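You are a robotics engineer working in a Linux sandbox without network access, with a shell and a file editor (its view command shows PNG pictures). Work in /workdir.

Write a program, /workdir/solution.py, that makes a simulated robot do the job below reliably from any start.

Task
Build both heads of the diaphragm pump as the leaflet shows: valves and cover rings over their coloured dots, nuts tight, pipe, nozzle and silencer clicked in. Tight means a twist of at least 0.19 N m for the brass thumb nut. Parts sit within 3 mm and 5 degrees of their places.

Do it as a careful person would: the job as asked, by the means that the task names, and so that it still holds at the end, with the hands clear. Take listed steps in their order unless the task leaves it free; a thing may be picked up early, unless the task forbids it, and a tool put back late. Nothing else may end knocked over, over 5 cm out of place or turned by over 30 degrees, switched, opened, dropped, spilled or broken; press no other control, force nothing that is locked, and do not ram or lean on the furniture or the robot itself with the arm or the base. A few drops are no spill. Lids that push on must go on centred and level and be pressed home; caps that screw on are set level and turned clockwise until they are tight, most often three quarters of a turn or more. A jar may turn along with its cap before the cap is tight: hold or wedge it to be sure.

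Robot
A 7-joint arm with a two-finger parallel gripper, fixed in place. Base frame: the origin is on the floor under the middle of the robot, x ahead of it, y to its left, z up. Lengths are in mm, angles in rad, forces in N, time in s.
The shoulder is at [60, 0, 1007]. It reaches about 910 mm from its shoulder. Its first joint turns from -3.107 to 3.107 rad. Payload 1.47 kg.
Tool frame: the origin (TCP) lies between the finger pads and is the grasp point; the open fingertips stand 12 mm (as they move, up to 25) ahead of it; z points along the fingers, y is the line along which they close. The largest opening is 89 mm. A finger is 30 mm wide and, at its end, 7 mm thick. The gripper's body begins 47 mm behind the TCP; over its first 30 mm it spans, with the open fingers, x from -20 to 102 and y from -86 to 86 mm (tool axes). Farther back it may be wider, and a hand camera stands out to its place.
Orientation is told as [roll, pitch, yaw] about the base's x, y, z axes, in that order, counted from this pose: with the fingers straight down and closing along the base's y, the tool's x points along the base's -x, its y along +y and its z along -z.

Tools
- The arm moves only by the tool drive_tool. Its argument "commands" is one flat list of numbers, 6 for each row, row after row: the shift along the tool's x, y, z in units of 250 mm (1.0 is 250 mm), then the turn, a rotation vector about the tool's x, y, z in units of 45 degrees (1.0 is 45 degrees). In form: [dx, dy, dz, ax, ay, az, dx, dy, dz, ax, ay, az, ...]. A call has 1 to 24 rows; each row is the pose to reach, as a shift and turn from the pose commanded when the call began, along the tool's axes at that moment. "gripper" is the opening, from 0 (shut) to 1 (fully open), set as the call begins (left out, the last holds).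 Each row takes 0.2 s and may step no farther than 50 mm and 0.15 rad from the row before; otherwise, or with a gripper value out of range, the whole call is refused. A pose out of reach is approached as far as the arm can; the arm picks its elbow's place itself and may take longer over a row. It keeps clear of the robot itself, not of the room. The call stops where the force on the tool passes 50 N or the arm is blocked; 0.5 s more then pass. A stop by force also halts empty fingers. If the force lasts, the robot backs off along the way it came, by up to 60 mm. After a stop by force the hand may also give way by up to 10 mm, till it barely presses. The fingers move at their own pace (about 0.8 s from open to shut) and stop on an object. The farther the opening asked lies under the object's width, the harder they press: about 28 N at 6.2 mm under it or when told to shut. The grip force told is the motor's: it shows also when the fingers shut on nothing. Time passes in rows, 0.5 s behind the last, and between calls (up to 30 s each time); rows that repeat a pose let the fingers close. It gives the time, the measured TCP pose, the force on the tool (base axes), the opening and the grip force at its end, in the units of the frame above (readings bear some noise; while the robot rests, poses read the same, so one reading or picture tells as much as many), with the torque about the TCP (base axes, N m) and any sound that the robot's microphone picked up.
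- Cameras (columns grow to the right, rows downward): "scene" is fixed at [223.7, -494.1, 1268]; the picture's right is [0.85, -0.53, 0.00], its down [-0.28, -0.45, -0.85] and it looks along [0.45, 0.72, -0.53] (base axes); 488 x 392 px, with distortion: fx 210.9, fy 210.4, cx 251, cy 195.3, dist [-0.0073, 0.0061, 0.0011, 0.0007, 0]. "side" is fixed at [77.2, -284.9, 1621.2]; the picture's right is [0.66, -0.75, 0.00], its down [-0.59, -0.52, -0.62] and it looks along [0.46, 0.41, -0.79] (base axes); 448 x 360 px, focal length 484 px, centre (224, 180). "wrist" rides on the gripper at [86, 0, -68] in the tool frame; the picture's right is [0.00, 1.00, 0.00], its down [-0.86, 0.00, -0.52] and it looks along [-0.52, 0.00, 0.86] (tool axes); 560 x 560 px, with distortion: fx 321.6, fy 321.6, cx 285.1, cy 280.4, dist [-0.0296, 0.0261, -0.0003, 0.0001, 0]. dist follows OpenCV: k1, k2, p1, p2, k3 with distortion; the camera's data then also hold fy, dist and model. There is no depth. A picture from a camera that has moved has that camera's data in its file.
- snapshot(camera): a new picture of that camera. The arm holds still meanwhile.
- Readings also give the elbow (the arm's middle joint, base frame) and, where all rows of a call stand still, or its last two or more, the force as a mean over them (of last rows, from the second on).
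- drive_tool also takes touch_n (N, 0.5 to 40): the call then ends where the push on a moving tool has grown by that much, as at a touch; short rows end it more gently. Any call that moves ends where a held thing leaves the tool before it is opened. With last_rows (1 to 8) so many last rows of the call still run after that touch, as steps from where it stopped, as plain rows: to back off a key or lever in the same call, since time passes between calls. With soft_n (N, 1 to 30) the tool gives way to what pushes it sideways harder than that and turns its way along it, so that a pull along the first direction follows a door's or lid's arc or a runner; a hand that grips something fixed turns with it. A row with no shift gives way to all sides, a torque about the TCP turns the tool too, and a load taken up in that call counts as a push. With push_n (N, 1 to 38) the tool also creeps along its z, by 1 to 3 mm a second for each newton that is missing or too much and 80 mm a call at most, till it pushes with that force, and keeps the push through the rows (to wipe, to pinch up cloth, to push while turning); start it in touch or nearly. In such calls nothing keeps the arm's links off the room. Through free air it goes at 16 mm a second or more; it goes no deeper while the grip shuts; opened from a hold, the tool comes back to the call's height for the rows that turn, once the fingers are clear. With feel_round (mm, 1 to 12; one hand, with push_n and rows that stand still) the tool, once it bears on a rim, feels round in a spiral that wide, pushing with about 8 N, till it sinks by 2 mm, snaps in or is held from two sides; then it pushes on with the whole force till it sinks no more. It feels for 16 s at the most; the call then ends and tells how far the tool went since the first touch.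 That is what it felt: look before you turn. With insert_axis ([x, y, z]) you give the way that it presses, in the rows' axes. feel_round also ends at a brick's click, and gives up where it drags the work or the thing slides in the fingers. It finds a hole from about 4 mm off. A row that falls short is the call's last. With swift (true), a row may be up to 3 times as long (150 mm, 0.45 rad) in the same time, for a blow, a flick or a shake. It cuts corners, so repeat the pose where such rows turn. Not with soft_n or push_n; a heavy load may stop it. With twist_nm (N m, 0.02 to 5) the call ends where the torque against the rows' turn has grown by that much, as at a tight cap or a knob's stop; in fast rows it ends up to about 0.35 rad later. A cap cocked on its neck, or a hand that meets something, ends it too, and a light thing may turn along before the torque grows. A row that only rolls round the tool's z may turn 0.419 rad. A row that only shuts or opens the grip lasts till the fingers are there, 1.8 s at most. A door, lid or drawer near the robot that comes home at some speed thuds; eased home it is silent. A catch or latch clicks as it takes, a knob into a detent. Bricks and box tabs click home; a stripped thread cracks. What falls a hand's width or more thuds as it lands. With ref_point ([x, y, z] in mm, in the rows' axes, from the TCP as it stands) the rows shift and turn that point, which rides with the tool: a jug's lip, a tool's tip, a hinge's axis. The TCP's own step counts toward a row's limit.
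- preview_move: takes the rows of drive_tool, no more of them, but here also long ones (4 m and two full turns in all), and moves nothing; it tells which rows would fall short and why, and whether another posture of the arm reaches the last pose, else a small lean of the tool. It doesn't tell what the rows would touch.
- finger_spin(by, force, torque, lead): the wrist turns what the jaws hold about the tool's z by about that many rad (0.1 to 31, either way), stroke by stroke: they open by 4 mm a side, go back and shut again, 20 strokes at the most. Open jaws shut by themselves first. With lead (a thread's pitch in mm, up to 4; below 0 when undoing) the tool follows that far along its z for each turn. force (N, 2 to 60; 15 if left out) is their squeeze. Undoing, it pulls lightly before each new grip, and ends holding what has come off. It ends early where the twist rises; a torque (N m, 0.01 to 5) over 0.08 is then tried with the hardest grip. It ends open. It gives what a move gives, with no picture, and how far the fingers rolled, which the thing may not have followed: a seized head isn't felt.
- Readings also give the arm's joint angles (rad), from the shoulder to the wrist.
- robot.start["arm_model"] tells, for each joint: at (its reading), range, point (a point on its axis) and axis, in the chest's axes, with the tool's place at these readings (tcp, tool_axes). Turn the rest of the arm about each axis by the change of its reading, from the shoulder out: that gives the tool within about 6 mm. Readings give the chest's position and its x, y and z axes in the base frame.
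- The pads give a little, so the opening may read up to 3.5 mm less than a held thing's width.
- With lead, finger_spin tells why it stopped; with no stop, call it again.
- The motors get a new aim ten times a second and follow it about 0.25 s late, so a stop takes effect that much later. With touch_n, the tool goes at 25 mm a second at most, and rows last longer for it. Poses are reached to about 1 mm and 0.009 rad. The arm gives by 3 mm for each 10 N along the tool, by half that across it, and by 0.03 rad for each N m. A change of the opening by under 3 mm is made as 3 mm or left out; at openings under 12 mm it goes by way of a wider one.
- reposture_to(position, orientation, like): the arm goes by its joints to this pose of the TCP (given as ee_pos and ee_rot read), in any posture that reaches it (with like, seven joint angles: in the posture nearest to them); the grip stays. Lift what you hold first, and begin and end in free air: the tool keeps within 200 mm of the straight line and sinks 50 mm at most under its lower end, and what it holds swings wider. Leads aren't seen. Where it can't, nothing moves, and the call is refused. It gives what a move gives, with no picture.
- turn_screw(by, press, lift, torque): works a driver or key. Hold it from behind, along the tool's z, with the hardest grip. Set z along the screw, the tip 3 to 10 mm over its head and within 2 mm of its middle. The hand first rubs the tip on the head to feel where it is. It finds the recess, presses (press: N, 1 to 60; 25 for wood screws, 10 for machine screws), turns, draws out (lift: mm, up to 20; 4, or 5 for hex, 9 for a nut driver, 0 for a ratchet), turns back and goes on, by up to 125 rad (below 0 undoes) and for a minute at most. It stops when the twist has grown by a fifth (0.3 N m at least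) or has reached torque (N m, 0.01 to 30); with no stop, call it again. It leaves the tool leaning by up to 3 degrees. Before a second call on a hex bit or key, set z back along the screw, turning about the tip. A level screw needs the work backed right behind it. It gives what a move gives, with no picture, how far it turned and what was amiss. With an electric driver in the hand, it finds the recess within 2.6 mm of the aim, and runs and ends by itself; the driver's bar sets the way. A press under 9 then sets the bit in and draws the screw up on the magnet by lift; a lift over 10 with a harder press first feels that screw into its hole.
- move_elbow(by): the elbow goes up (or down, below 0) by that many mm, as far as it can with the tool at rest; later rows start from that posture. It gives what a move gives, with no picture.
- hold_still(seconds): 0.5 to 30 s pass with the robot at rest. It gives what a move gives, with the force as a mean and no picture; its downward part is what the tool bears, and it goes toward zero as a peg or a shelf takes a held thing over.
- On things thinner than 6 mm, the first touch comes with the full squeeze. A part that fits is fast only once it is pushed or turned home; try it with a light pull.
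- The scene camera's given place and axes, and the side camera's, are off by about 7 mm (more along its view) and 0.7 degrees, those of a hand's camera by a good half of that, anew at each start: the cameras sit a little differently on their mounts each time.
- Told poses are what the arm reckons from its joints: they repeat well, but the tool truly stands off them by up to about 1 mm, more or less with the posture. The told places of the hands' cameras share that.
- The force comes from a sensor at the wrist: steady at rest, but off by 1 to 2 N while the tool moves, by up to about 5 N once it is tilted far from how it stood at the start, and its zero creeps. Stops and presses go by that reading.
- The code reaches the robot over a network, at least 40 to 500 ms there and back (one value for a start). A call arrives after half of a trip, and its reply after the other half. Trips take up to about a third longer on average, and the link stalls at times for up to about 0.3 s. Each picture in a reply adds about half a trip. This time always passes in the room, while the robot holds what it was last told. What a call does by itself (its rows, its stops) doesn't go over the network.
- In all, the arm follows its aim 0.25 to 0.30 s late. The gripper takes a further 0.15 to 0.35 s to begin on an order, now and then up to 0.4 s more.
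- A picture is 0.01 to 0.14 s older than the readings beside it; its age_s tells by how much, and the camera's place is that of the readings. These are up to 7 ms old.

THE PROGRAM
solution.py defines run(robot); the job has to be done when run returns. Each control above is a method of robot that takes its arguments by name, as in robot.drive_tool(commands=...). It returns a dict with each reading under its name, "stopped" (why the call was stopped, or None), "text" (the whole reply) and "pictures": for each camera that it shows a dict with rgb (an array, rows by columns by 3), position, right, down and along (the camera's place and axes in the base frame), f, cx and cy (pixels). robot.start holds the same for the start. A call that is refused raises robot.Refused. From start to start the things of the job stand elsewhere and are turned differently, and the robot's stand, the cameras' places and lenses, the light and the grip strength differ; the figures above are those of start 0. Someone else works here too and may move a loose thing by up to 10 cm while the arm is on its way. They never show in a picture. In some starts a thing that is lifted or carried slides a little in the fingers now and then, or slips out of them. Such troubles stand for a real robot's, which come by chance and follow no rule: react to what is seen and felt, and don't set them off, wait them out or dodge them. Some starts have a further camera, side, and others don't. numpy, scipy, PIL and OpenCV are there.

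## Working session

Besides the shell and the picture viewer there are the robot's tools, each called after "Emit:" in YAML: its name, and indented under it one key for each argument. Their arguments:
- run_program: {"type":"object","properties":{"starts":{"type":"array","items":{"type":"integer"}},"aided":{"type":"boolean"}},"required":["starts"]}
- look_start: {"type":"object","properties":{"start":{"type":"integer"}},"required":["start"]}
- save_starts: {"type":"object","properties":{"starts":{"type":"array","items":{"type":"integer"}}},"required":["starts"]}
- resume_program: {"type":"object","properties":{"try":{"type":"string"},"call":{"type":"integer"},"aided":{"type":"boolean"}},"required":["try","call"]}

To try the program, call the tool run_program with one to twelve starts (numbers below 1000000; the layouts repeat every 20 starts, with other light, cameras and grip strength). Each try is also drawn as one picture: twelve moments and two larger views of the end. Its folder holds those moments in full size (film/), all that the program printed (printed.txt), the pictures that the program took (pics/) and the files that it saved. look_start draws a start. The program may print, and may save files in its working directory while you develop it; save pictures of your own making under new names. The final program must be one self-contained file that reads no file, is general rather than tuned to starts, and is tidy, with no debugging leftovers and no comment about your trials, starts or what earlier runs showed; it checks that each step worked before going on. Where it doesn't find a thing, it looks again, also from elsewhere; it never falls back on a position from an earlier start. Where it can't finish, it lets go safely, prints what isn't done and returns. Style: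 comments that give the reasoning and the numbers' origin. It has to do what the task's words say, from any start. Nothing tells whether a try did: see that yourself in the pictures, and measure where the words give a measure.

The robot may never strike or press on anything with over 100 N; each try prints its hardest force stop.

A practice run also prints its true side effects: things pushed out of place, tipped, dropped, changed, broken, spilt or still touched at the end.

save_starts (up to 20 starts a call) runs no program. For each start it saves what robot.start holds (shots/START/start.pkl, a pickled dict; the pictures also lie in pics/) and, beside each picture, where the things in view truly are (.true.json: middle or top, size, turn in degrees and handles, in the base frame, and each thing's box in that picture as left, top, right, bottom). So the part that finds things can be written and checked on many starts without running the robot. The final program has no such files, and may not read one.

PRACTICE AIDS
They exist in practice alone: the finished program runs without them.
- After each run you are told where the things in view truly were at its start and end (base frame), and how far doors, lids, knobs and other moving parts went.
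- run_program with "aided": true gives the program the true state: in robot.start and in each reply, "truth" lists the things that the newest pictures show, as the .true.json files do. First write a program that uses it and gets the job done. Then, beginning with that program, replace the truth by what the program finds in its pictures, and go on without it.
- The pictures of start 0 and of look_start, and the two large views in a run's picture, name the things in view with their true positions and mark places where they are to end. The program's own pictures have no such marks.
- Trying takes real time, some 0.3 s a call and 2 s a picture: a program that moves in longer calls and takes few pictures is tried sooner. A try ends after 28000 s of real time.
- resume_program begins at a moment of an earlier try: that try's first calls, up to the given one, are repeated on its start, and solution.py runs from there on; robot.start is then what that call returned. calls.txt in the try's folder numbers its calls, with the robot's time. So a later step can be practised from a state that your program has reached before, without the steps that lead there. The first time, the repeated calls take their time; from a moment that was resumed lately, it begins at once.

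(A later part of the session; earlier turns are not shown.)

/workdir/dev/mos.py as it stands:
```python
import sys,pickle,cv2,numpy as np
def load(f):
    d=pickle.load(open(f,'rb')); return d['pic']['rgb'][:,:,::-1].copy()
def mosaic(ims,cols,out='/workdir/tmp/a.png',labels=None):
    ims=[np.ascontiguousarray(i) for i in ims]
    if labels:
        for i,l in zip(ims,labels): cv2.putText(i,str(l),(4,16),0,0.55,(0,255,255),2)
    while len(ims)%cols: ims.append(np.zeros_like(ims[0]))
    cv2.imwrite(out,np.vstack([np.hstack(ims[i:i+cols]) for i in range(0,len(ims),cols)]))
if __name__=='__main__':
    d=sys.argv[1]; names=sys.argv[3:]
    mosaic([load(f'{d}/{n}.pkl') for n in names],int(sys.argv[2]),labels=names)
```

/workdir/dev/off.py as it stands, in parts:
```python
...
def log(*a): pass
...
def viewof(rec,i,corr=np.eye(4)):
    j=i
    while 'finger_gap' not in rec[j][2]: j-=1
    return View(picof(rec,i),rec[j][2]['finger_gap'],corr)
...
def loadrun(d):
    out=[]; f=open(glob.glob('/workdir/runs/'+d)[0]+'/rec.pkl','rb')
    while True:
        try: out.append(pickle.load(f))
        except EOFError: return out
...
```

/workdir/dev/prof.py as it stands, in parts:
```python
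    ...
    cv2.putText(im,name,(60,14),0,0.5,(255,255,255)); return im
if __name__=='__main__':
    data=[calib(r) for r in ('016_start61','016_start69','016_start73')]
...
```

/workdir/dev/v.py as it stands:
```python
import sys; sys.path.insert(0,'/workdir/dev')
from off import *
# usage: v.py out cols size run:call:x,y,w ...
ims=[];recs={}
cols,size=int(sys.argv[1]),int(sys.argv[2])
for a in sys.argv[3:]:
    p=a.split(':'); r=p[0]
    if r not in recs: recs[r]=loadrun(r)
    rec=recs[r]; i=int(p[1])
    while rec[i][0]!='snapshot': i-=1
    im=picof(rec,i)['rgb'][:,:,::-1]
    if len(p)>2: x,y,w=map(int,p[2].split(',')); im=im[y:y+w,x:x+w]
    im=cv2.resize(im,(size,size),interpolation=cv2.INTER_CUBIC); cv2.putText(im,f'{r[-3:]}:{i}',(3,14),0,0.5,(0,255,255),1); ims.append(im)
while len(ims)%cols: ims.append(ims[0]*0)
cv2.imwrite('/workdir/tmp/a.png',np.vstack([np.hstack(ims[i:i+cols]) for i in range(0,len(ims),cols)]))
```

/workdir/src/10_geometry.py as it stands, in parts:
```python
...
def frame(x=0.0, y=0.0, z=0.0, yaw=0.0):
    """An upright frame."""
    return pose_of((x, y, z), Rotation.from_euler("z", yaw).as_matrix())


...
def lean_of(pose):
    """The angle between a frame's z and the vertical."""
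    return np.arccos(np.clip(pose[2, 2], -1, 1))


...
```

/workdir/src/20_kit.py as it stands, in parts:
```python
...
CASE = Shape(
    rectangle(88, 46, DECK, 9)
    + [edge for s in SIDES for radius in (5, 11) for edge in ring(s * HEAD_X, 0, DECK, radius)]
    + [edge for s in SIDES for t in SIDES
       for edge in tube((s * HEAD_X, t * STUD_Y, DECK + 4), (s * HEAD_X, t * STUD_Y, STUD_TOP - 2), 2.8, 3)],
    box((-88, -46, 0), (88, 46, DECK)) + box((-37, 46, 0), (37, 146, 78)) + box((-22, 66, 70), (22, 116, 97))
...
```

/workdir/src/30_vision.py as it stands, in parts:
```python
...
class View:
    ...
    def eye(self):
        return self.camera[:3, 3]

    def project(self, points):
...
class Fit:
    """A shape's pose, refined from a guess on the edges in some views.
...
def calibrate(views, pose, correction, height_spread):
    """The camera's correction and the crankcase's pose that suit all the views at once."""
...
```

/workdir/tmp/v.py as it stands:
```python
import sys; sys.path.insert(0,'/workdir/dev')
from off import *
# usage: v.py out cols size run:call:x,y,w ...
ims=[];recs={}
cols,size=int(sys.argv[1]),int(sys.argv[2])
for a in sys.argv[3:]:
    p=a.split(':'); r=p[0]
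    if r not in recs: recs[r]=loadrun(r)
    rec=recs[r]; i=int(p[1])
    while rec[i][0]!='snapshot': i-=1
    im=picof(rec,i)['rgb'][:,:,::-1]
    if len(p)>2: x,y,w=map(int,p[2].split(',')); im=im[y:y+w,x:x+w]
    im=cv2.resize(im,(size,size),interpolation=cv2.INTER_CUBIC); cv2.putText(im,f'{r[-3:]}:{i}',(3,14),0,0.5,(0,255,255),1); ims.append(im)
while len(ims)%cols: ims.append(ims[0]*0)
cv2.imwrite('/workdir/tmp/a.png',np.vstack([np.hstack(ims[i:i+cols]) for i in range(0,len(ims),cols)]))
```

```bash
cd /workdir; for s in 102 107; do echo == $s; grep -E 'case\?|calibrated|TROUBLE' runs/018_start$s/log.txt | cut -c1-150 | head -8; done; for s in 105 111; do echo == $s; grep -E 'calibrated|case\?|TROUBLE|DROP|LANDED|LOST|no grip' runs/018_start$s/log.txt | cut -c1-250 | sed "s/'name': //; s/, 'box.*//"; done
```

```text
== 102
[26]    case? [492. -12.] -88.599 0.93 [-2.8   0.16 -8.17]
[50] calibrated [ 1.76  1.04 -6.73] [487.63 -12.01 719.1 ] -91.281 0.923
[50]    case? [487.63 -12.01] -91.281 0.448
[50]    case? [492. -16.] -88.599 0.445
[50]    case? [ 564. -100.] -4.163 0.118
[50]    case? [572.  68.] 177.918 0.163
[50]    case? [ 636. -260.] 138.716 0.111
[50]    case? [ 560. -232.] -176.05 0.132
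== 107
[26]    case? [556.  88.] -103.677 0.928 [-1.15  0.85 12.54]
[49] calibrated [-2.53  1.87 12.56] [546.11  83.81 719.98] -100.326 0.929
[49]    case? [546.11  83.81] -100.326 0.53
[49]    case? [548.  84.] -100.661 0.531
[49]    case? [ 616. -152.] 84.436 0.093
[49]    case? [644. 152.] 165.856 0.152
[49]    case? [640. -20.] 6.031 0.213
[49]    case? [548. -64.] 174.903 0.149
== 105
[26]    case? [544.  72.] -88.599 0.924 [ 2.   -5.16 -9.12]
[49] calibrated [  1.17  -4.26 -10.1 ] [551.04  63.51 720.4 ] -89.605 0.912
[49]    case? [551.04  63.51] -89.605 0.684
[68] DROP nozzle from [648.37 255.57] at [647.37 256.41 812.14] height 78.74 speed 0 
[73] LOST nozzle
[89] DROP silencer from [597.76 381.43] at [595.83 381.09 771.6 ] height 38.203 speed 100 
[94] LOST silencer
[100] TROUBLE the pipe is no longer where it was seen
[107] TROUBLE the diaphragm is no longer where it was seen
[115] TROUBLE the diaphragm is no longer where it was seen
[123] TROUBLE the green valve is no longer where it was seen
[140] DROP green valve from [503.26 243.08] at [502.16 242.56 757.93] height 37.532 speed 0 
[145] LANDED green valve 1.445 {'green check valve', 'centre': [502.0, 244.0, 730.0], 'size': [14.0, 14.0, 20.0], 'yaw': -132.0, 'tilt': 0, 'foot_top_z': [720.0, 740.0]}
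[182] DROP red valve from [460.87  50.09] at [459.86  49.98 798.39] height 77.992 speed 0 
[187] LANDED red valve 10.977 {'red check valve', 'centre': [460.0, 39.0, 727.0], 'size': [14.0, 14.0, 20.0], 'yaw': -178.0, 'tilt': 90, 'foot_top_z': [719.0, 735.0]}
[221] DROP red valve from [433.21 102.93] at [432.38 102.19 758.39] height 37.993 speed 0 
[226] LANDED red valve 10.414 {'red check valve', 'centre': [422.0, 103.0, 730.0], 'size': [14.0, 14.0, 20.0], 'yaw': 114.0, 'tilt': 0, 'foot_top_z': [720.0, 740.0]}
[264] DROP thumb nut from [633.24 462.53] at [622.08 414.16 758.24] height 37.841 speed 60 
[269] LANDED thumb nut 37.823 {'brass thumb nut', 'centre': [610.0, 450.0, 727.0], 'size': [25.0, 25.0, 15.0], 'yaw': -130.0, 'tilt': 180, 'foot_top_z': [720.0, 735.0]}
[294] TROUBLE the thumb nut is no longer where it was seen
[314] DROP thumb nut from [405.53 329.52] at [428.91 286.23 798.51] height 78.111 speed 0 
[319] LOST thumb nut
[337] DROP thumb nut from [487.62 430.2 ] at [496.25 381.25 758.54] height 38.139 speed 60 
[342] LOST thumb nut
[365] DROP blue cover from [ 602.61 -222.35] at [ 592.25 -171.93  829.09] height 108.696 speed 60 
[370] LOST blue cover
[388] DROP valve block from [ 452.15 -170.47] at [ 451.27 -169.79  829.05] height 108.648 speed 100 heard: thud
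[394] LOST valve block
[420]    case? [551.32  63.88] -89.633 0.734
== 111
[26]    case? [ 600. -224.] 159.825 0.183 [ 0.63 -8.94  9.15]
[26]    case? [ 632. -244.] 138.716 0.134 [-0.95 -1.32 -0.46]
[26]    case? [564.  16.] -103.677 0.207 [ 1.71  5.71 -0.93]
[26]    case? [648. -88.] -4.163 0.938 [ 0.72 -3.    3.75]
[50] calibrated [ 1.26 -2.33  2.98] [648.16 -89.64 720.35] -6.456 0.919
[50]    case? [648.16 -89.64] -6.456 0.705
[67] DROP nozzle from [650.57 127.14] at [649.07 127.42 771.5 ] height 38.158 speed 60 
[72] LOST nozzle
[88] DROP silencer from [594.54 250.68] at [593.72 250.99 771.09] height 37.748 speed 100 
[93] LOST silencer
[111] DROP pipe from [595.23 167.68] at [602.92 123.66 811.29] height 77.94 speed 60 
[117] LANDED pipe 76.134 {'copper bridge pipe', 'centre': [527.0, 118.0, 736.0], 'size': [102.0, 20.0, 53.0], 'yaw': -78.0, 'tilt': 103, 'foot_top_z': [711.0, 761.0]}
[143] TROUBLE a move was stopped: stopped in row 4: the force on the tool changed by as much as was asked; the commanded pose now lies on the row's line, as far along as the tool got
[162] DROP diaphragm from [650.07 187.14] at [649.27 138.14 810.17] height 77.823 speed 0 
[168] LANDED diaphragm 0.746 {'black diaphragm', 'centre': [650.0, 138.0, 748.0], 'size': [46.0, 46.0, 23.0], 'yaw': -86.0, 'tilt': 0, 'foot_top_z': [737.0, 760.0]}
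[204] DROP green valve from [532.36 307.55] at [544.94 259.56 758.27] height 37.926 speed 60 
[209] LANDED green valve 37.557 {'green check valve', 'centre': [545.0, 222.0, 727.0], 'size': [14.0, 14.0, 20.0], 'yaw': -12.0, 'tilt': 90, 'foot_top_z': [717.0, 737.0]}
[246] DROP green valve from [450.43  86.54] at [484.8   56.92 757.85] height 37.507 speed 0 
[251] LANDED green valve 52.951 {'green check valve', 'centre': [445.0, 22.0, 727.0], 'size': [14.0, 14.0, 20.0], 'yaw': 44.0, 'tilt': 90, 'foot_top_z': [717.0, 737.0]}
[286] DROP red valve from [745.28 124.67] at [744.82 126.2  757.78] height 37.438 speed 60 
[291] LANDED red valve 47.602 {'red check valve', 'centre': [702.0, 147.0, 727.0], 'size': [14.0, 14.0, 20.0], 'yaw': 98.0, 'tilt': 90, 'foot_top_z': [719.0, 735.0]}
[326] DROP red valve from [442.71 204.75] at [440.75 205.01 758.19] height 37.848 speed 60 
[331] LANDED red valve 162.986 {'red check valve', 'centre': [283.0, 246.0, 7.0], 'size': [14.0, 14.0, 20.0], 'yaw': 71.0, 'tilt': 90, 'foot_top_z': [-1.0, 15.0]}
[350] DROP thumb nut from [ 476.55 -111.82] at [ 475.76 -112.44  798.37] height 78.02 speed 0 heard: thud
[356] LANDED thumb nut 0.609 {'brass thumb nut', 'centre': [476.0, -113.0, 727.0], 'size': [25.0, 25.0, 15.0], 'yaw': 37.0, 'tilt': 0, 'foot_top_z': [720.0, 735.0]}
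[395] DROP thumb nut from [527.99 236.98] at [565.54 133.55 757.92] height 37.573 speed 60 
[401] LANDED thumb nut 15.934 {'brass thumb nut', 'centre': [569.0, 118.0, 744.0], 'size': [25.0, 25.0, 15.0], 'yaw': 18.0, 'tilt': 0, 'foot_top_z': [737.0, 752.0]}
[437] DROP thumb nut from [630.51 344.17] at [631.54 293.83 758.83] height 38.482 speed 0 
[442] LANDED thumb nut 63.214 {'brass thumb nut', 'centre': [670.0, 344.0, 727.0], 'size': [25.0, 25.0, 15.0], 'yaw': 29.0, 'tilt': 180, 'foot_top_z': [720.0, 735.0]}
[480] DROP thumb nut from [505.23 160.22] at [505.57 158.95 813.28] height 92.934 speed 100 
[486] LANDED thumb nut 52.895 {'brass thumb nut', 'centre': [556.0, 143.0, 732.0], 'size': [25.0, 25.0, 15.0], 'yaw': -142.0, 'tilt': 67, 'foot_top_z': [715.0, 750.0]}
[525] DROP blue cover from [ 580.51 -310.91] at [ 582.31 -300.1   828.18] height 107.836 speed 60 heard: thud
[530] LANDED blue cover 17.254 {'blue head cover', 'centre': [580.0, -283.0, 734.0], 'size': [56.0, 88.0, 28.0], 'yaw': -102.0, 'tilt': 0, 'foot_top_z': [720.0, 748.0]}
[569] DROP valve block from [ 459.3  -268.77] at [ 488.43 -241.51  829.02] height 108.673 speed 100 
[575] LOST valve block
[601]    case? [648.86 -90.29] -6.234 0.86
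```

```bash
cd /workdir && cat > dev/wall.py <<'E'
import sys; sys.path.insert(0,'/workdir/dev')
from off import *
import collections
rec=loadrun(sys.argv[1]); T=collections.defaultdict(lambda:[0,0,0]); last=None; c=0; gap=0
for n,kw,o in rec[1:]:
    a,b=o['wall']; key=n+(' touch' if 'touch_n' in kw else '')+(' feel' if 'feel_round' in kw else '')
    T[key][0]+=1; T[key][1]+=b-a; k=o.get('clock',c); T[key][2]+=k-c; c=k
    if last: gap+=a-last
    last=b
for k,v in T.items(): print(f'{k:22s} n {v[0]:4d} real {v[1]:7.1f} ({v[1]/v[0]:.2f}) sim {v[2]:7.1f}')
print('own',gap,'total',last-rec[1][2]['wall'][0])
E
python3 dev/wall.py 018_start111
```

```text
drive_tool             n  108 real   119.4 (1.11) sim   212.0
reposture_to           n  192 real   164.9 (0.86) sim   338.3
hold_still             n  108 real    69.3 (0.64) sim   124.7
snapshot               n  108 real    73.8 (0.68) sim     0.0
drive_tool touch       n   85 real    92.9 (1.09) sim   188.1
own 46.38085699081421 total 566.6225788593292
```

```bash
cd /workdir && grep -hE 'case\?' runs/017_*/log.txt | cut -c1-100 | head; sed -n '/DROP silencer/,/diaphragm is no/p' runs/018_start105/log.txt | cut -c1-220; python3 dev/v.py 3 400 018_start105:73 018_start105:94 018_start105:100 018_start105:107 018_start105:123 018_start105:319
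```

```text
[26]    case? [ 612. -128.] 3.016 [0.   0.95 0.38 0.78 0.91 0.88 0.42 0.  ]
[26]    case? [636.  28.] 78.405 [0.   0.95 0.82 0.93 0.88 0.85 0.82 1.  ]
[409]    case? [630.57  26.74] 78.161 [0.   0.85 0.88 0.92 0.86 0.8  0.87 0.  ]
[444]    case? [630.88  26.82] 78.013 [0.   0.91 0.92 0.75 0.91 0.86 0.82 0.9 ]
[26]    case? [568.  56.] 159.825 [0.39 0.29 0.17 0.17 0.23 0.31 0.69 0.78]
[26]    case? [616. -56.] 66.342 [0.   0.23 0.1  0.02 0.16 0.07 0.1  0.  ]
[26]    case? [ 488. -204.] -151.926 [0.   0.03 0.03 0.04 0.09 0.18 0.17 0.  ]
[26]    case? [ 604. -228.] 123.638 [0.   0.05 0.07 0.04 0.14 0.05 0.09 0.  ]
[26]    case? [ 616. -260.] 102.529 [0.   0.   0.13 0.1  0.17 0.06 0.   0.  ]
[26]    case? [444. -20.] -91.615 [0.11 0.17 0.19 0.18 0.17 0.   0.   0.  ]
[89] DROP silencer from [597.76 381.43] at [595.83 381.09 771.6 ] height 38.203 speed 100 
[90]    drive 4 {} [588.57 322.11 910.49] [-0.03 -0.03  0.1 ] [-0.1 -0.1 -0.1] 30.3 [ 0.03  1.44 -0.45] 
[91]    drive 1 {'gripper': 1.0} [588.47 322.21 910.29] [-0.13  0.07 -0.1 ] [-0.2 -0.1  0. ] 88.5 [ 0.03  1.44 -0.45] 
[92]    swing [557.82 321.34 948.23] [-0.08  0.54  0.23] 88.5 [ 0.03  0.   -0.03  0.    0.01 -0.   -0.  ] 159.6 
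[94]     offset [ 0.81 -0.84  0.7  -1.26 -2.16  0.6 ]
[94] LOST silencer
[95]    drive 1 {'gripper': 0.2696629213483146} [557.82 321.34 948.23] [-0.08  0.54  0.23] [ 0.3  0.2 -0.1] 24.0 [-0.03  2.16 -0.  ] 
[96]    swing [577.01 310.03 923.02] [0.64 0.39 0.28] 24.0 [-0.02  0.    0.02 -0.   -0.01 -0.    0.01] 164.4 
[97]    swing [595.21 298.53 898.02] [0.37 0.05 0.53] 24.0 [ 0.    0.   -0.01 -0.    0.01  0.   -0.01] 165.7 
[98]    drive 5 {'touch_n': 6.0} [594.81 299.03 824.32] [-0.03  0.55 -0.19] [ 0.  -0.1  0. ] 24.0 [ 0.    1.58 -1.03] 
[100]     offset [ 0.88 -0.45  1.33 -1.98  0.03  1.29]
[100] seen pipe [ 1.9   2.98 -0.    0.   -0.    3.83] 0.478 164 grip [0. 0. 0.] 24
[100] TROUBLE the pipe is no longer where it was seen
[101]    drive 1 {'gripper': 0.2449438202247191} [594.81 299.03 824.62] [-0.03  0.55  0.11] [-0.1  0.1  0.1] 21.3 [ 0.    1.58 -1.03] 
[102]    drive 4 {} [594.51 298.93 911.02] [-0.3  -0.1   0.62] [ 0.2  0.2 -0.2] 21.3 [ 0.01  1.48 -1.02] 
[103]    drive 1 {'gripper': 0.42696629213483145} [594.51 298.93 910.72] [-0.3  -0.1   0.32] [ 0.1 -0.1 -0.2] 38.1 [ 0.01  1.48 -1.02] 
[104]    swing [647.42 376.63 893.04] [0.36 0.77 0.47] 38.1 [ 0.    0.    0.   -0.01 -0.01  0.    0.  ] 176.8 
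[105]    drive 6 {'touch_n': 6.0} [652.72 379.83 798.94] [-0.01  0.34  0.09] [ 0.2 -0.1 -0.3] 38.1 [ 0.01  0.9  -0.44] 
[107]     offset [ 0.58 -0.46  0.89 -0.22 -0.    1.08]
[107] seen diaphragm [-0.07 -1.37 -0.   -0.    0.   -0.  ] 0.237 201 grip [1.57 0.   0.  ] 38
[107] TROUBLE the diaphragm is no longer where it was seen
```

View /workdir/tmp/a.png

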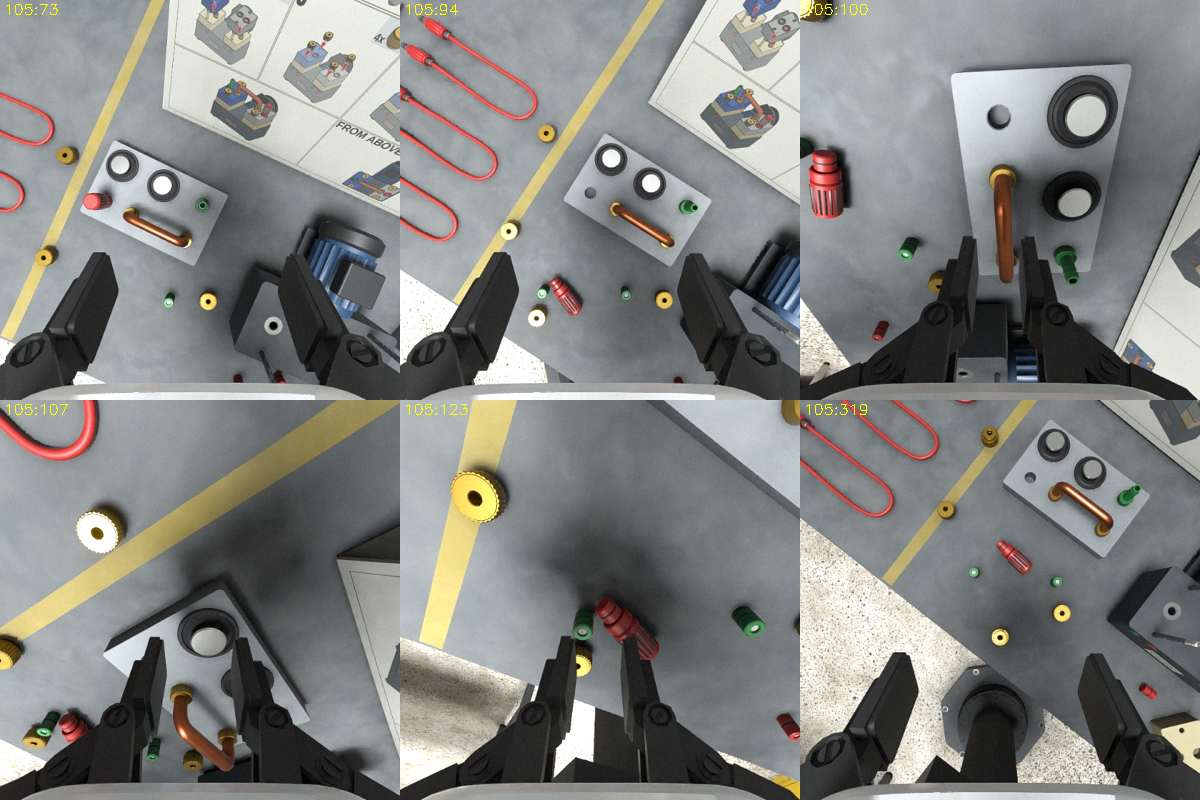

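```bash
cd /workdir && cat > dev/t7.py <<'E'
import sys; sys.path.insert(0,'/workdir/dev')
from off import *
import re
for r in sys.argv[1:]:
    rec=loadrun(r); L=open(glob.glob('/workdir/runs/'+r)[0]+'/log.txt').read()
    m=re.search(r'calibrated \[(.*?)\] \[(.*?)\] (\S+)',L); c=[float(x) for x in m.group(2).split()]
    case=frame(c[0],c[1],720,np.radians(float(m.group(3))))
    idx=[i for i,x in enumerate(rec) if x[0]=='snapshot'][:13]
    V=[viewof(rec,i) for i in idx]
    def show(n,corr,cs):
        for v in V: v.camera=v.told@corr
        sh=[Fit([v],CASE,cs,[.01]*3+[0]*3,reaches=(2,)).share for v in V]
        print(n,corr[:3,3],Rotation.from_matrix(corr[:3,:3]).as_rotvec()*1000,cs[:3,3],np.degrees(lean_of(cs)).round(2),np.round(sh,2))
    c1,k1,s=calibrate(V[:8],case,np.eye(4),1); show('survey',c1,k1)
    c2,k2,s=calibrate(V[8:],k1,c1,20); show('close ',c2,k2)
    c3,k3,s=calibrate(V[8:],case,np.eye(4),20); show('close0',c3,k3)
    c4,k4,s=calibrate(V,k1,c1,20); show('all   ',c4,k4)
    print()
E
python3 dev/t7.py 018_start102 018_start105 018_start107 018_start111 017_start66
```

```text
survey [-2.79  0.16 -8.17] [-8.24  8.75 -6.37] [488.33  -9.58 719.94] 0.07 [0.94 0.93 0.91 0.93 0.96 1.   0.89 0.77 0.22 0.19 0.75 0.26 0.29]
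close  [ 1.76  1.04 -6.73] [-6.35  1.54  4.24] [487.63 -12.01 719.1 ] 0.24 [0.28 0.4  0.46 0.27 0.17 0.33 0.13 0.17 0.74 0.76 0.92 0.77 0.69]
close0 [ 2.09  1.15 -6.75] [-5.98  0.19  6.57] [487.65 -12.03 719.09] 0.21 [0.35 0.37 0.46 0.29 0.11 0.33 0.16 0.36 0.77 0.79 0.92 0.76 0.68]
all    [ 0.77  1.65 -7.42] [-5.19  4.46 -5.93] [487.88 -11.61 719.61] 0.22 [0.55 0.56 0.49 0.47 0.89 0.5  0.96 0.65 0.81 0.34 0.92 0.55 0.74]

survey [ 2.   -5.16 -9.12] [ 5.37  5.86 -6.27] [551.1   63.91 719.92] 0.02 [0.95 0.89 0.93 0.94 0.9  0.95 0.93 0.84 0.91 0.87 0.88 0.88 0.77]
close  [  1.18  -4.26 -10.1 ] [ 8.08  9.22 -9.46] [551.04  63.51 720.4 ] 0.12 [0.35 0.88 0.78 0.91 0.45 0.86 0.77 0.49 0.94 0.84 0.92 0.88 0.92]
close0 [  1.37  -4.28 -10.09] [ 7.96  8.45 -7.77] [551.03  63.51 720.41] 0.12 [0.41 0.89 0.85 0.93 0.76 0.92 0.89 0.65 0.93 0.84 0.92 0.88 0.92]
all    [ 1.85 -4.93 -9.69] [ 5.69  6.51 -6.14] [551.04  63.59 720.38] 0.08 [0.96 0.89 0.93 0.95 0.9  0.96 0.93 0.85 0.92 0.85 0.91 0.88 0.89]

survey [-1.15  0.85 12.54] [-1.95  1.18  0.01] [546.37  83.38 720.14] 0.01 [0.98 0.93 0.92 0.94 0.93 0.93 0.93 0.86 0.8  0.52 0.92 0.6  0.69]
close  [-2.54  1.87 12.56] [ 2.02  5.23 -6.9 ] [546.11  83.81 719.98] 0.22 [0.5  0.9  0.54 0.37 0.29 0.45 0.41 0.32 0.92 0.87 0.93 0.91 0.94]
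close0 [-2.49  1.88 12.55] [ 2.03  5.04 -6.61] [546.1   83.81 719.99] 0.23 [0.51 0.89 0.57 0.37 0.31 0.47 0.45 0.33 0.91 0.87 0.93 0.91 0.94]
all    [-1.57  0.99 12.7 ] [-1.63  1.21 -0.35] [546.12  83.77 720.02] 0.15 [0.97 0.96 0.91 0.95 0.93 0.92 0.93 0.9  0.89 0.81 0.93 0.9  0.9 ]

survey [ 0.73 -3.02  3.74] [ 5.94 -5.96 -2.38] [648.72 -88.84 720.05] 0.08 [0.   0.91 0.89 0.97 0.94 0.95 0.9  0.   0.53 0.35 0.82 0.61 0.31]
close  [ 1.24 -2.36  2.99] [ 7.22 -5.87  3.13] [648.15 -89.64 720.34] 0.13 [0.   0.49 0.57 0.48 0.54 0.91 0.61 0.   0.83 0.93 0.94 0.9  0.92]
close0 [ 1.22 -2.34  2.98] [ 7.28 -5.79  3.25] [648.13 -89.66 720.35] 0.11 [0.   0.46 0.56 0.47 0.53 0.9  0.58 0.   0.83 0.93 0.94 0.9  0.92]
all    [ 1.27 -2.68  3.18] [ 5.79 -6.1  -1.61] [648.29 -89.5  720.49] 0.12 [0.   0.86 0.89 0.96 0.95 0.92 0.9  0.   0.83 0.92 0.94 0.89 0.89]

survey [-4.23 -0.39 -0.94] [-13.39   1.7    2.1 ] [ 601.56 -127.55  720.01] 0.06 [0.   0.93 0.88 0.93 0.93 0.96 0.88 0.   0.83 0.49 0.87 0.63 0.76]
close  [-4.18 -0.4  -2.38] [-12.62   0.8    4.44] [ 601.98 -127.43  720.87] 0.12 [0.   0.67 0.89 0.91 0.95 0.96 0.52 0.   0.96 0.93 0.93 0.92 0.95]
close0 [-4.13 -0.26 -2.4 ] [-12.06   0.62   4.56] [ 602.   -127.44  720.87] 0.1 [0.   0.54 0.89 0.9  0.95 0.96 0.55 0.   0.96 0.94 0.93 0.92 0.95]
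all    [-4.38 -0.67 -2.1 ] [-13.54   1.81   2.08] [ 601.87 -127.45  720.83] 0.11 [0.   0.95 0.88 0.92 0.93 0.95 0.9  0.   0.95 0.93 0.91 0.9  0.94]
```

```bash
cd /workdir && cat dev/prof.py | head -30; grep -E 'seen|closed|gripped' runs/018_start105/log.txt | cut -c1-150 | head -24;  python3 - <<'E'
import cv2,glob,numpy as np
fs=sorted(glob.glob('/workdir/runs/018_start105/o*unseen.jpg'))[:4]
print(fs)
ims=[cv2.imread(f)[300:900,260:860] for f in fs]
cv2.imwrite('/workdir/tmp/a.png',np.vstack([np.hstack(ims[:2]),np.hstack(ims[2:])]))
E
```

```text
import sys; sys.path.insert(0,'/workdir/dev')
from off import *
import re
def corr_of(rec):
    snaps=[i for i,r in enumerate(rec) if r[0]=='snapshot']
    return snaps
def calib(run):
    rec=loadrun(run); L=open(glob.glob('/workdir/runs/'+run)[0]+'/log.txt').read()
    m=re.search(r'\[(\d+)\] calibrated \[(.*?)\] \[(.*?)\] (\S+)',L); n=int(m[1])
    snaps=[i for i,r in enumerate(rec) if r[0]=='snapshot' and i<=n][-5:]
    c,case,sh=calibrate([viewof(rec,i) for i in snaps],frame(*map(float,m[3].split()),np.radians(float(m[4]))),np.eye(4))
    return rec,L,c,case
def events(L,name):
    return [int(m[1]) for m in re.finditer(r'\[(\d+)\] seen '+name+r' \[.*?\] 0\.[6-9]',L)]
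def scan(items,zs,rs):
    acc=np.zeros((len(zs),len(rs))); 
    for view,pose,solid in items:
        gy,gx=[np.gradient(view.tones,axis=a) for a in (0,1)]
        for i,z in enumerate(zs):
            for j,r in enumerate(rs):
                a=np.linspace(0,2*PI,40,endpoint=False); P=apply(pose,np.c_[r*np.cos(a),r*np.sin(a),0*a+z]); T=np.c_[-np.sin(a),np.cos(a),0*a]@pose[:3,:3].T
                e=apply(inverse(pose),view.eye); front=(np.cos(a)*e[0]+np.sin(a)*e[1])>0.3*np.hypot(e[0],e[1]) if z<solid else a>-1
                u=view.project(P); t=unit(view.project(P+0.1*T)-u); n=t[:,::-1]*[1,-1]
                g=sample(gx,u[None])[0]*n[:,:1]+sample(gy,u[None])[0]*n[:,1:]
                acc[i,j]+=np.mean(np.sqrt(np.linalg.norm(g,axis=1))[front])
    return acc/len(items)
def show(acc,zs,rs,name,W=320,H=700):
    im=cv2.applyColorMap(cv2.resize(np.uint8(255*(acc-acc.min())/np.ptp(acc))[::-1],(W,H),interpolation=cv2.INTER_NEAREST),cv2.COLORMAP_VIRIDIS)
    for z in zs[zs%1==0][::1+(len(zs)>120)]: cv2.putText(im,f'{z:.0f}-',(0,int(H-(z-zs[0]+.125)/(len(zs)*.25)*H)+4),0,0.4,(255,255,255))
    for r in rs[rs%1==0][::1+(len(rs)>50)]: cv2.putText(im,f'|{r:.0f}',(int((r-rs[0]+.125)/(len(rs)*.25)*W)-2,H-3),0,0.35,(255,255,255))
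[56] seen nozzle [ 0.27 -0.02  0.    0.    0.    0.  ] 0.922 64 grip [1.57 0.   0.  ] 24
[61] gripped [-0.12  0.16 -0.11  0.    0.    0.  ] 0.926 12.0 [ 0.  -0.1  0.1]
[63] closed [ 0.97 -0.02 -0.    0.    0.    0.  ] 0.886
[79] seen silencer [ 0.45  0.18 -0.   -0.   -0.   -0.  ] 0.916 85 grip [1.57 0.   0.  ] 34
[84] gripped [-0.07  0.33  0.03 -0.   -0.    0.  ] 0.863 21.6 [ 0.  -0.1  0.1]
[86] closed [ 0.56  0.45 -0.   -0.   -0.    0.  ] 0.848
[100] seen pipe [ 1.9   2.98 -0.    0.   -0.    3.83] 0.478 164 grip [0. 0. 0.] 24
[100] TROUBLE the pipe is no longer where it was seen
[107] seen diaphragm [-0.07 -1.37 -0.   -0.    0.   -0.  ] 0.237 201 grip [1.57 0.   0.  ] 38
[107] TROUBLE the diaphragm is no longer where it was seen
[115] seen diaphragm [-6.44 -2.62  0.    0.    0.   -0.  ] 0.278 201 grip [1.57 0.   0.  ] 38
[115] TROUBLE the diaphragm is no longer where it was seen
[123] seen green valve [-1.44  0.82 -0.   -0.    0.   -0.  ] 0.404 190 grip [1.57 0.   0.  ] 26
[123] TROUBLE the green valve is no longer where it was seen
[130] seen green valve [-0.23  0.6  -0.    0.   -0.    0.  ] 0.927 190 grip [1.57 0.   0.  ] 26
[135] gripped [ 0.09  0.08 -0.12  0.    0.    0.  ] 0.909 14.1 [ 0.2  0.1 -0.2]
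[137] closed [ 0.41 -0.02 -0.    0.    0.   -0.  ] 0.837
[170] seen red valve [-0.25  0.86  0.    0.   -0.    0.  ] 0.902 164 grip [1.57 0.   0.  ] 26
[175] gripped [-0.   -0.12  0.16  0.   -0.    0.  ] 0.902 14.1 [0.1 0.  0. ]
[177] closed [0. 0. 0. 0. 0. 0.] 0.0
[211] seen red valve [-0.26  1.05 -0.   -0.    0.   -0.  ] 0.88 190 grip [1.57 0.   0.  ] 26
[216] gripped [ 0.16 -0.08  0.29  0.    0.    0.  ] 0.882 14.1 [ 0.2 -0.1  0. ]
[218] closed [ 0.18  0.16 -0.    0.   -0.   -0.  ] 0.857
[252] seen thumb nut [ 0.54  0.3   0.    0.   -0.   -0.  ] 1.0 80 grip [1.57 0.15 0.  ] 37
['/workdir/runs/018_start105/o0100_unseen.jpg', '/workdir/runs/018_start105/o0107_unseen.jpg', '/workdir/runs/018_start105/o0115_unseen.jpg', '/workdir/runs/018_start105/o0123_unseen.jpg']
```

View /workdir/tmp/a.png

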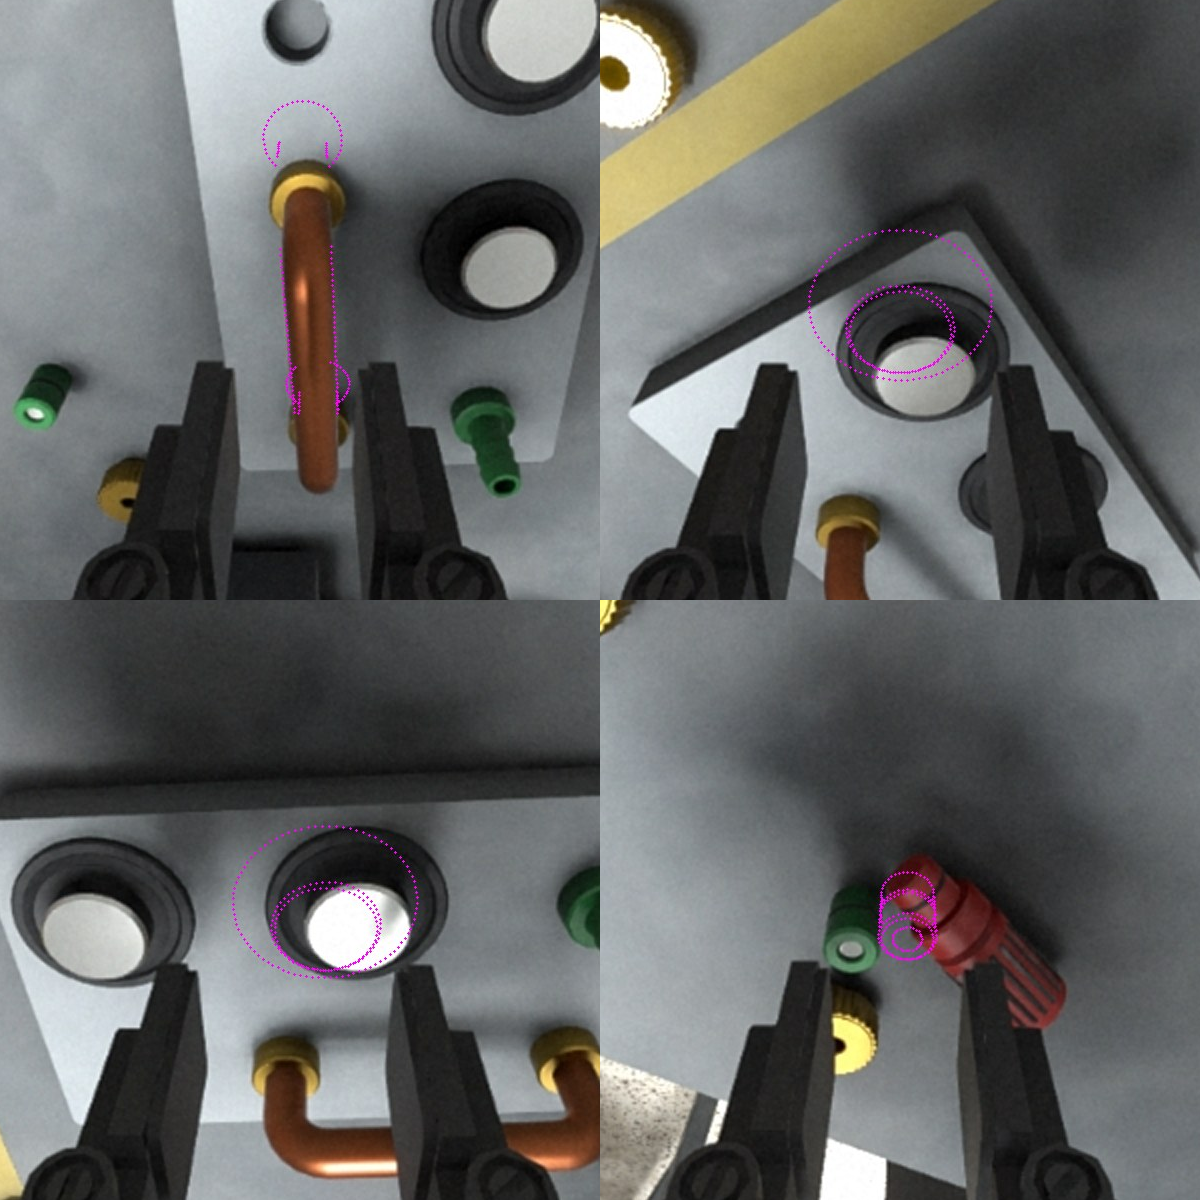

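```bash
cd /workdir && cat > dev/t8.py <<'E'
import sys; sys.path.insert(0,'/workdir/dev')
from off import *
import re
def falls(r):
    rec=loadrun(r); L=open(glob.glob('/workdir/runs/'+r)[0]+'/log.txt').read()
    m=re.search(r'calibrated \[(.*?)\] \[(.*?)\] (\S+)',L); c=[float(x) for x in m.group(2).split()]
    case=frame(c[0],c[1],720,np.radians(float(m.group(3))))
    idx=[i for i,x in enumerate(rec) if x[0]=='snapshot'][:13]
    corr,case,s=calibrate([viewof(rec,i) for i in idx],case,np.eye(4),20)
    out=[]
    for l in L.split('\n'):
        m=re.match(r'\[(\d+)\] (LANDED|VIEW) (.*?) [\d.]* ?(\{.*\})',l)
        if not m: continue
        t=eval(m[4]); v=viewof(rec,int(m[1]),corr)
        if m[2]=='LANDED': out.append((m[3],[]))
        out[-1][1].append((v,t))
    return out
if __name__=='__main__':
    rows=[]
    for r in ('018_start105','018_start111'):
        for name,vs in falls(r):
            if len(vs)<2 or vs[0][1]['tilt']==0: continue
            ims=[]
            w=130 if 'pipe' in name else 56
            for v,t in vs[1:]:
                u=v.project(np.array(t['centre'],float)).astype(int)
                im=cv2.resize(v.rgb.astype('uint8')[max(u[1]-w//2,0):u[1]+w//2,max(u[0]-w//2,0):u[0]+w//2,::-1],(200,200),interpolation=cv2.INTER_CUBIC)
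                cv2.putText(im,f"{t['tilt']} {t['centre'][:2]}",(2,12),0,0.4,(0,255,255)); ims.append(im)
            while len(ims)<3: ims.append(ims[0]*0)
            rows.append(np.hstack(ims))
    if len(rows)%2: rows.append(rows[0]*0)
    cv2.imwrite('/workdir/tmp/a.png',np.vstack([np.hstack(rows[i:i+2]) for i in range(0,len(rows),2)]))
E
python3 dev/t8.py
```

```text
(no output)
```

View /workdir/tmp/a.png

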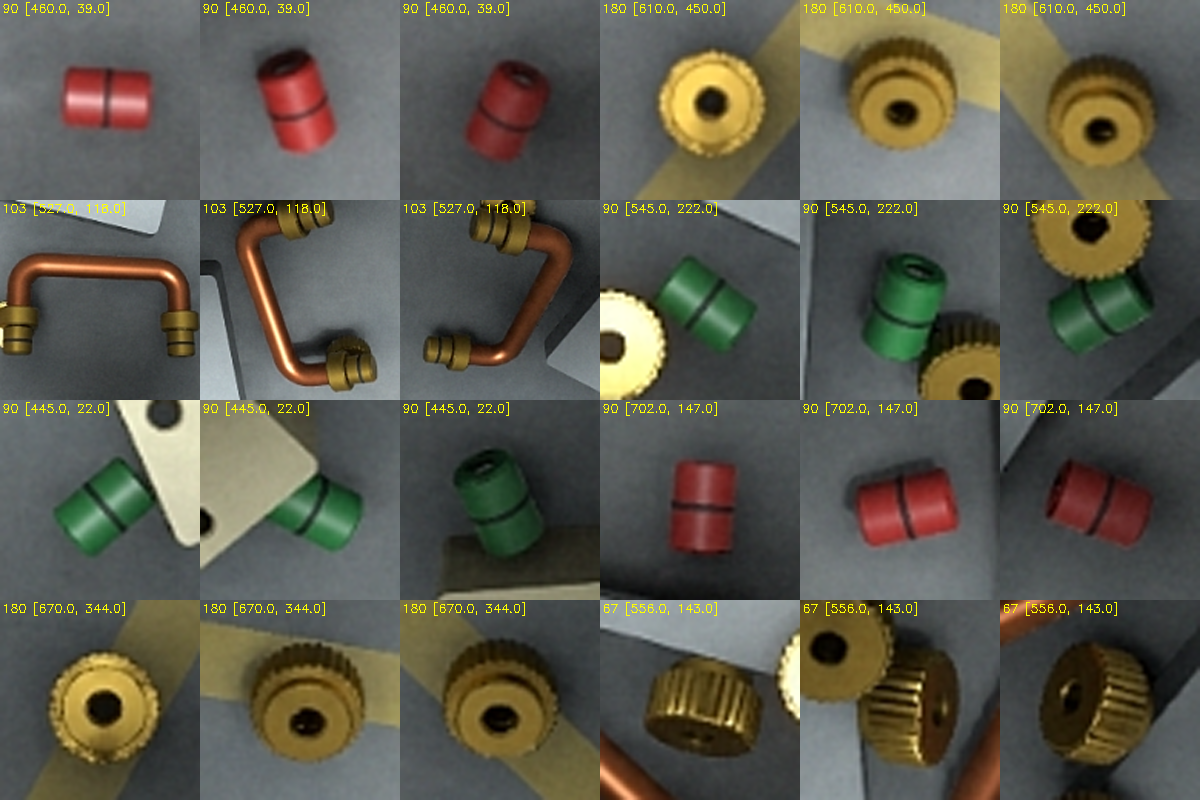

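```bash
cd /workdir && grep -B7 -A2 'TROUBLE' runs/018_start111/log.txt | cut -c1-200; python3 -c "
import pickle
s=pickle.load(open('shots/0/start.pkl','rb'))
for j in s['arm_model']['joints']: print(j)
"; python3 dev/v.py 3 400 018_start105:370 018_start105:394 018_start111:575 018_start111:72 018_start111:93 018_start105:342
```

```text
[137]    swing [577.77 200.37 886.52] [-0.23  0.02  0.08] 37.6 [ 0.01  0.01 -0.01 -0.01  0.01  0.01 -0.  ] 225.8 
[138]    swing [649.87 251.27 892.02] [ 0.34  0.14 -0.5 ] 37.6 [-0.  0.  0. -0.  0. -0. -0.] 227.3 
[139]    drive 6 {'touch_n': 6.0} [649.17 251.47 798.72] [-0.36  0.34 -0.08] [-0.3  0.1  0.4] 37.6 [ 0.01  1.43 -0.66] 
[141]     offset [-1.07  0.38  1.35 -0.11 -2.64  0.36]
[141] seen diaphragm [0.74 0.22 0.   0.   0.   0.  ] 0.89 201 grip [1.57 0.   0.  ] 38
[142]    drive 5 {'touch_n': 4.5} [648.37 251.07 781.82] [-0.41 -0.24  0.02] [-0.2 -0.6  0.4] 37.6 [ 0.01  1.44 -0.66] 
[143]    drive 6 {'touch_n': 4.5} [649.27 251.17 777.72] [ 0.49 -0.14 12.02] [-0.1 -0.4  0.2] 37.6 [ 0.01  1.43 -0.65] stopped in row 4: TOUCH
[143] TROUBLE a move was stopped: stopped in row 4: the force on the tool changed by as much as was asked; the commanded pose now lies on the row's line, as far along as the tool got
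[144]    drive 1 {'gripper': 0.4044943820224719} [648.47 251.27 778.32] [-0.8  0.1  0.6] [-0.4 -0.2  0. ] 34.8 [ 0.01  1.42 -0.65] 
[145]    drive 5 {} [648.67 251.87 911.32] [0.2  0.6  0.98] [ 0.  -0.2  0.2] 34.8 [ 0.02  1.29 -0.65] Traceback (most recent call last):
  File "<string>", line 4, in <module>
    for j in s['arm_model']['joints']: print(j)
             ~~~~~~~~~~~~~~^^^^^^^^^^
KeyError: 'joints'
```

View /workdir/tmp/a.png

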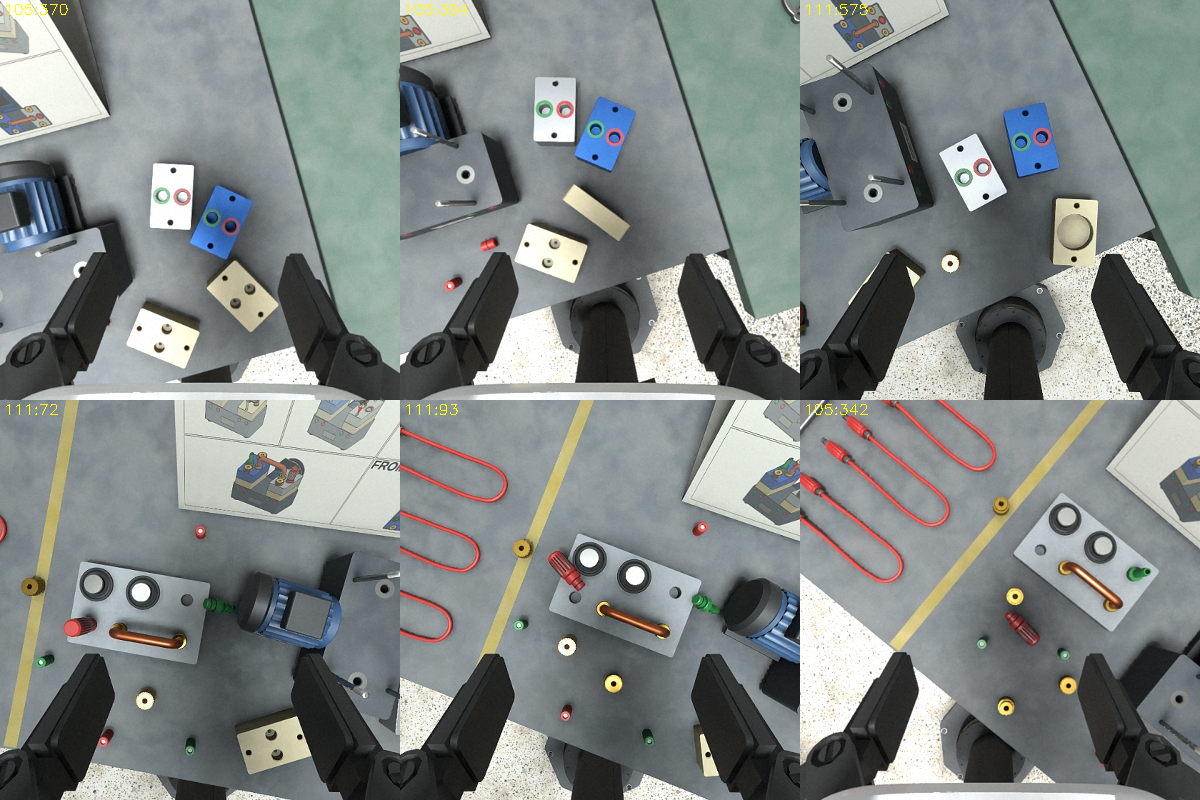

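```bash
cd /workdir && python3 -c "
import pickle
s=pickle.load(open('shots/0/start.pkl','rb'))
m=s['arm_model']
for k,v in m.items():
    print(k, type(v))
    for kk,vv in (v.items() if isinstance(v,dict) else enumerate(v)):
        if isinstance(vv,list) and isinstance(vv[0],dict):
            for j in vv: print('   ',j)
        else: print('  ',kk,vv)
"; cp -r src tmp/src_v2; python3 dev/v.py 2 560 018_start105:123:200,200,280 018_start105:100:0,180,280 018_start111:575:340,240,140 018_start111:141:100,150,330
```

```text
at <class 'list'>
   0 1.33116
   1 -0.22113
   2 0.01553
   3 2.18445
   4 0.00367
   5 1.17653
   6 -1.79839
range <class 'list'>
   0 [-3.05433, 3.05433]
   1 [-2.02458, 2.05949]
   2 [-3.05433, 3.05433]
   3 [-0.05236, 3.15905]
   4 [-3.05433, 3.05433]
   5 [-1.65806, 3.10669]
   6 [-3.05433, 3.05433]
point <class 'list'>
   0 [60.0, 0.0, 0.0]
   1 [60.0, 0.0, 0.0]
   2 [44.8, -62.4, 285.9]
   3 [56.1, -12.5, 297.4]
   4 [133.4, 324.9, 238.0]
   5 [133.4, 324.9, 238.0]
   6 [150.4, 399.1, 141.1]
axis <class 'list'>
   0 [0.0, 0.0, 1.0]
   1 [-0.9714, 0.2373, 0.0]
   2 [-0.052, -0.213, 0.9757]
   3 [-0.9749, 0.2226, -0.0034]
   4 [0.207, 0.9004, -0.3826]
   5 [-0.9746, 0.224, -0.0001]
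   6 [0.0004, 0.0016, -1.0]
slides <class 'list'>
   0 False
   1 False
   2 False
   3 False
   4 False
   5 False
   6 False
tcp <class 'list'>
   0 150.5
   1 399.4
   2 -8.7
tool_axes <class 'list'>
   0 [-1.0, -0.0016, -0.0004]
   1 [-0.0016, 1.0, 0.0016]
   2 [0.0004, 0.0016, -1.0]
```

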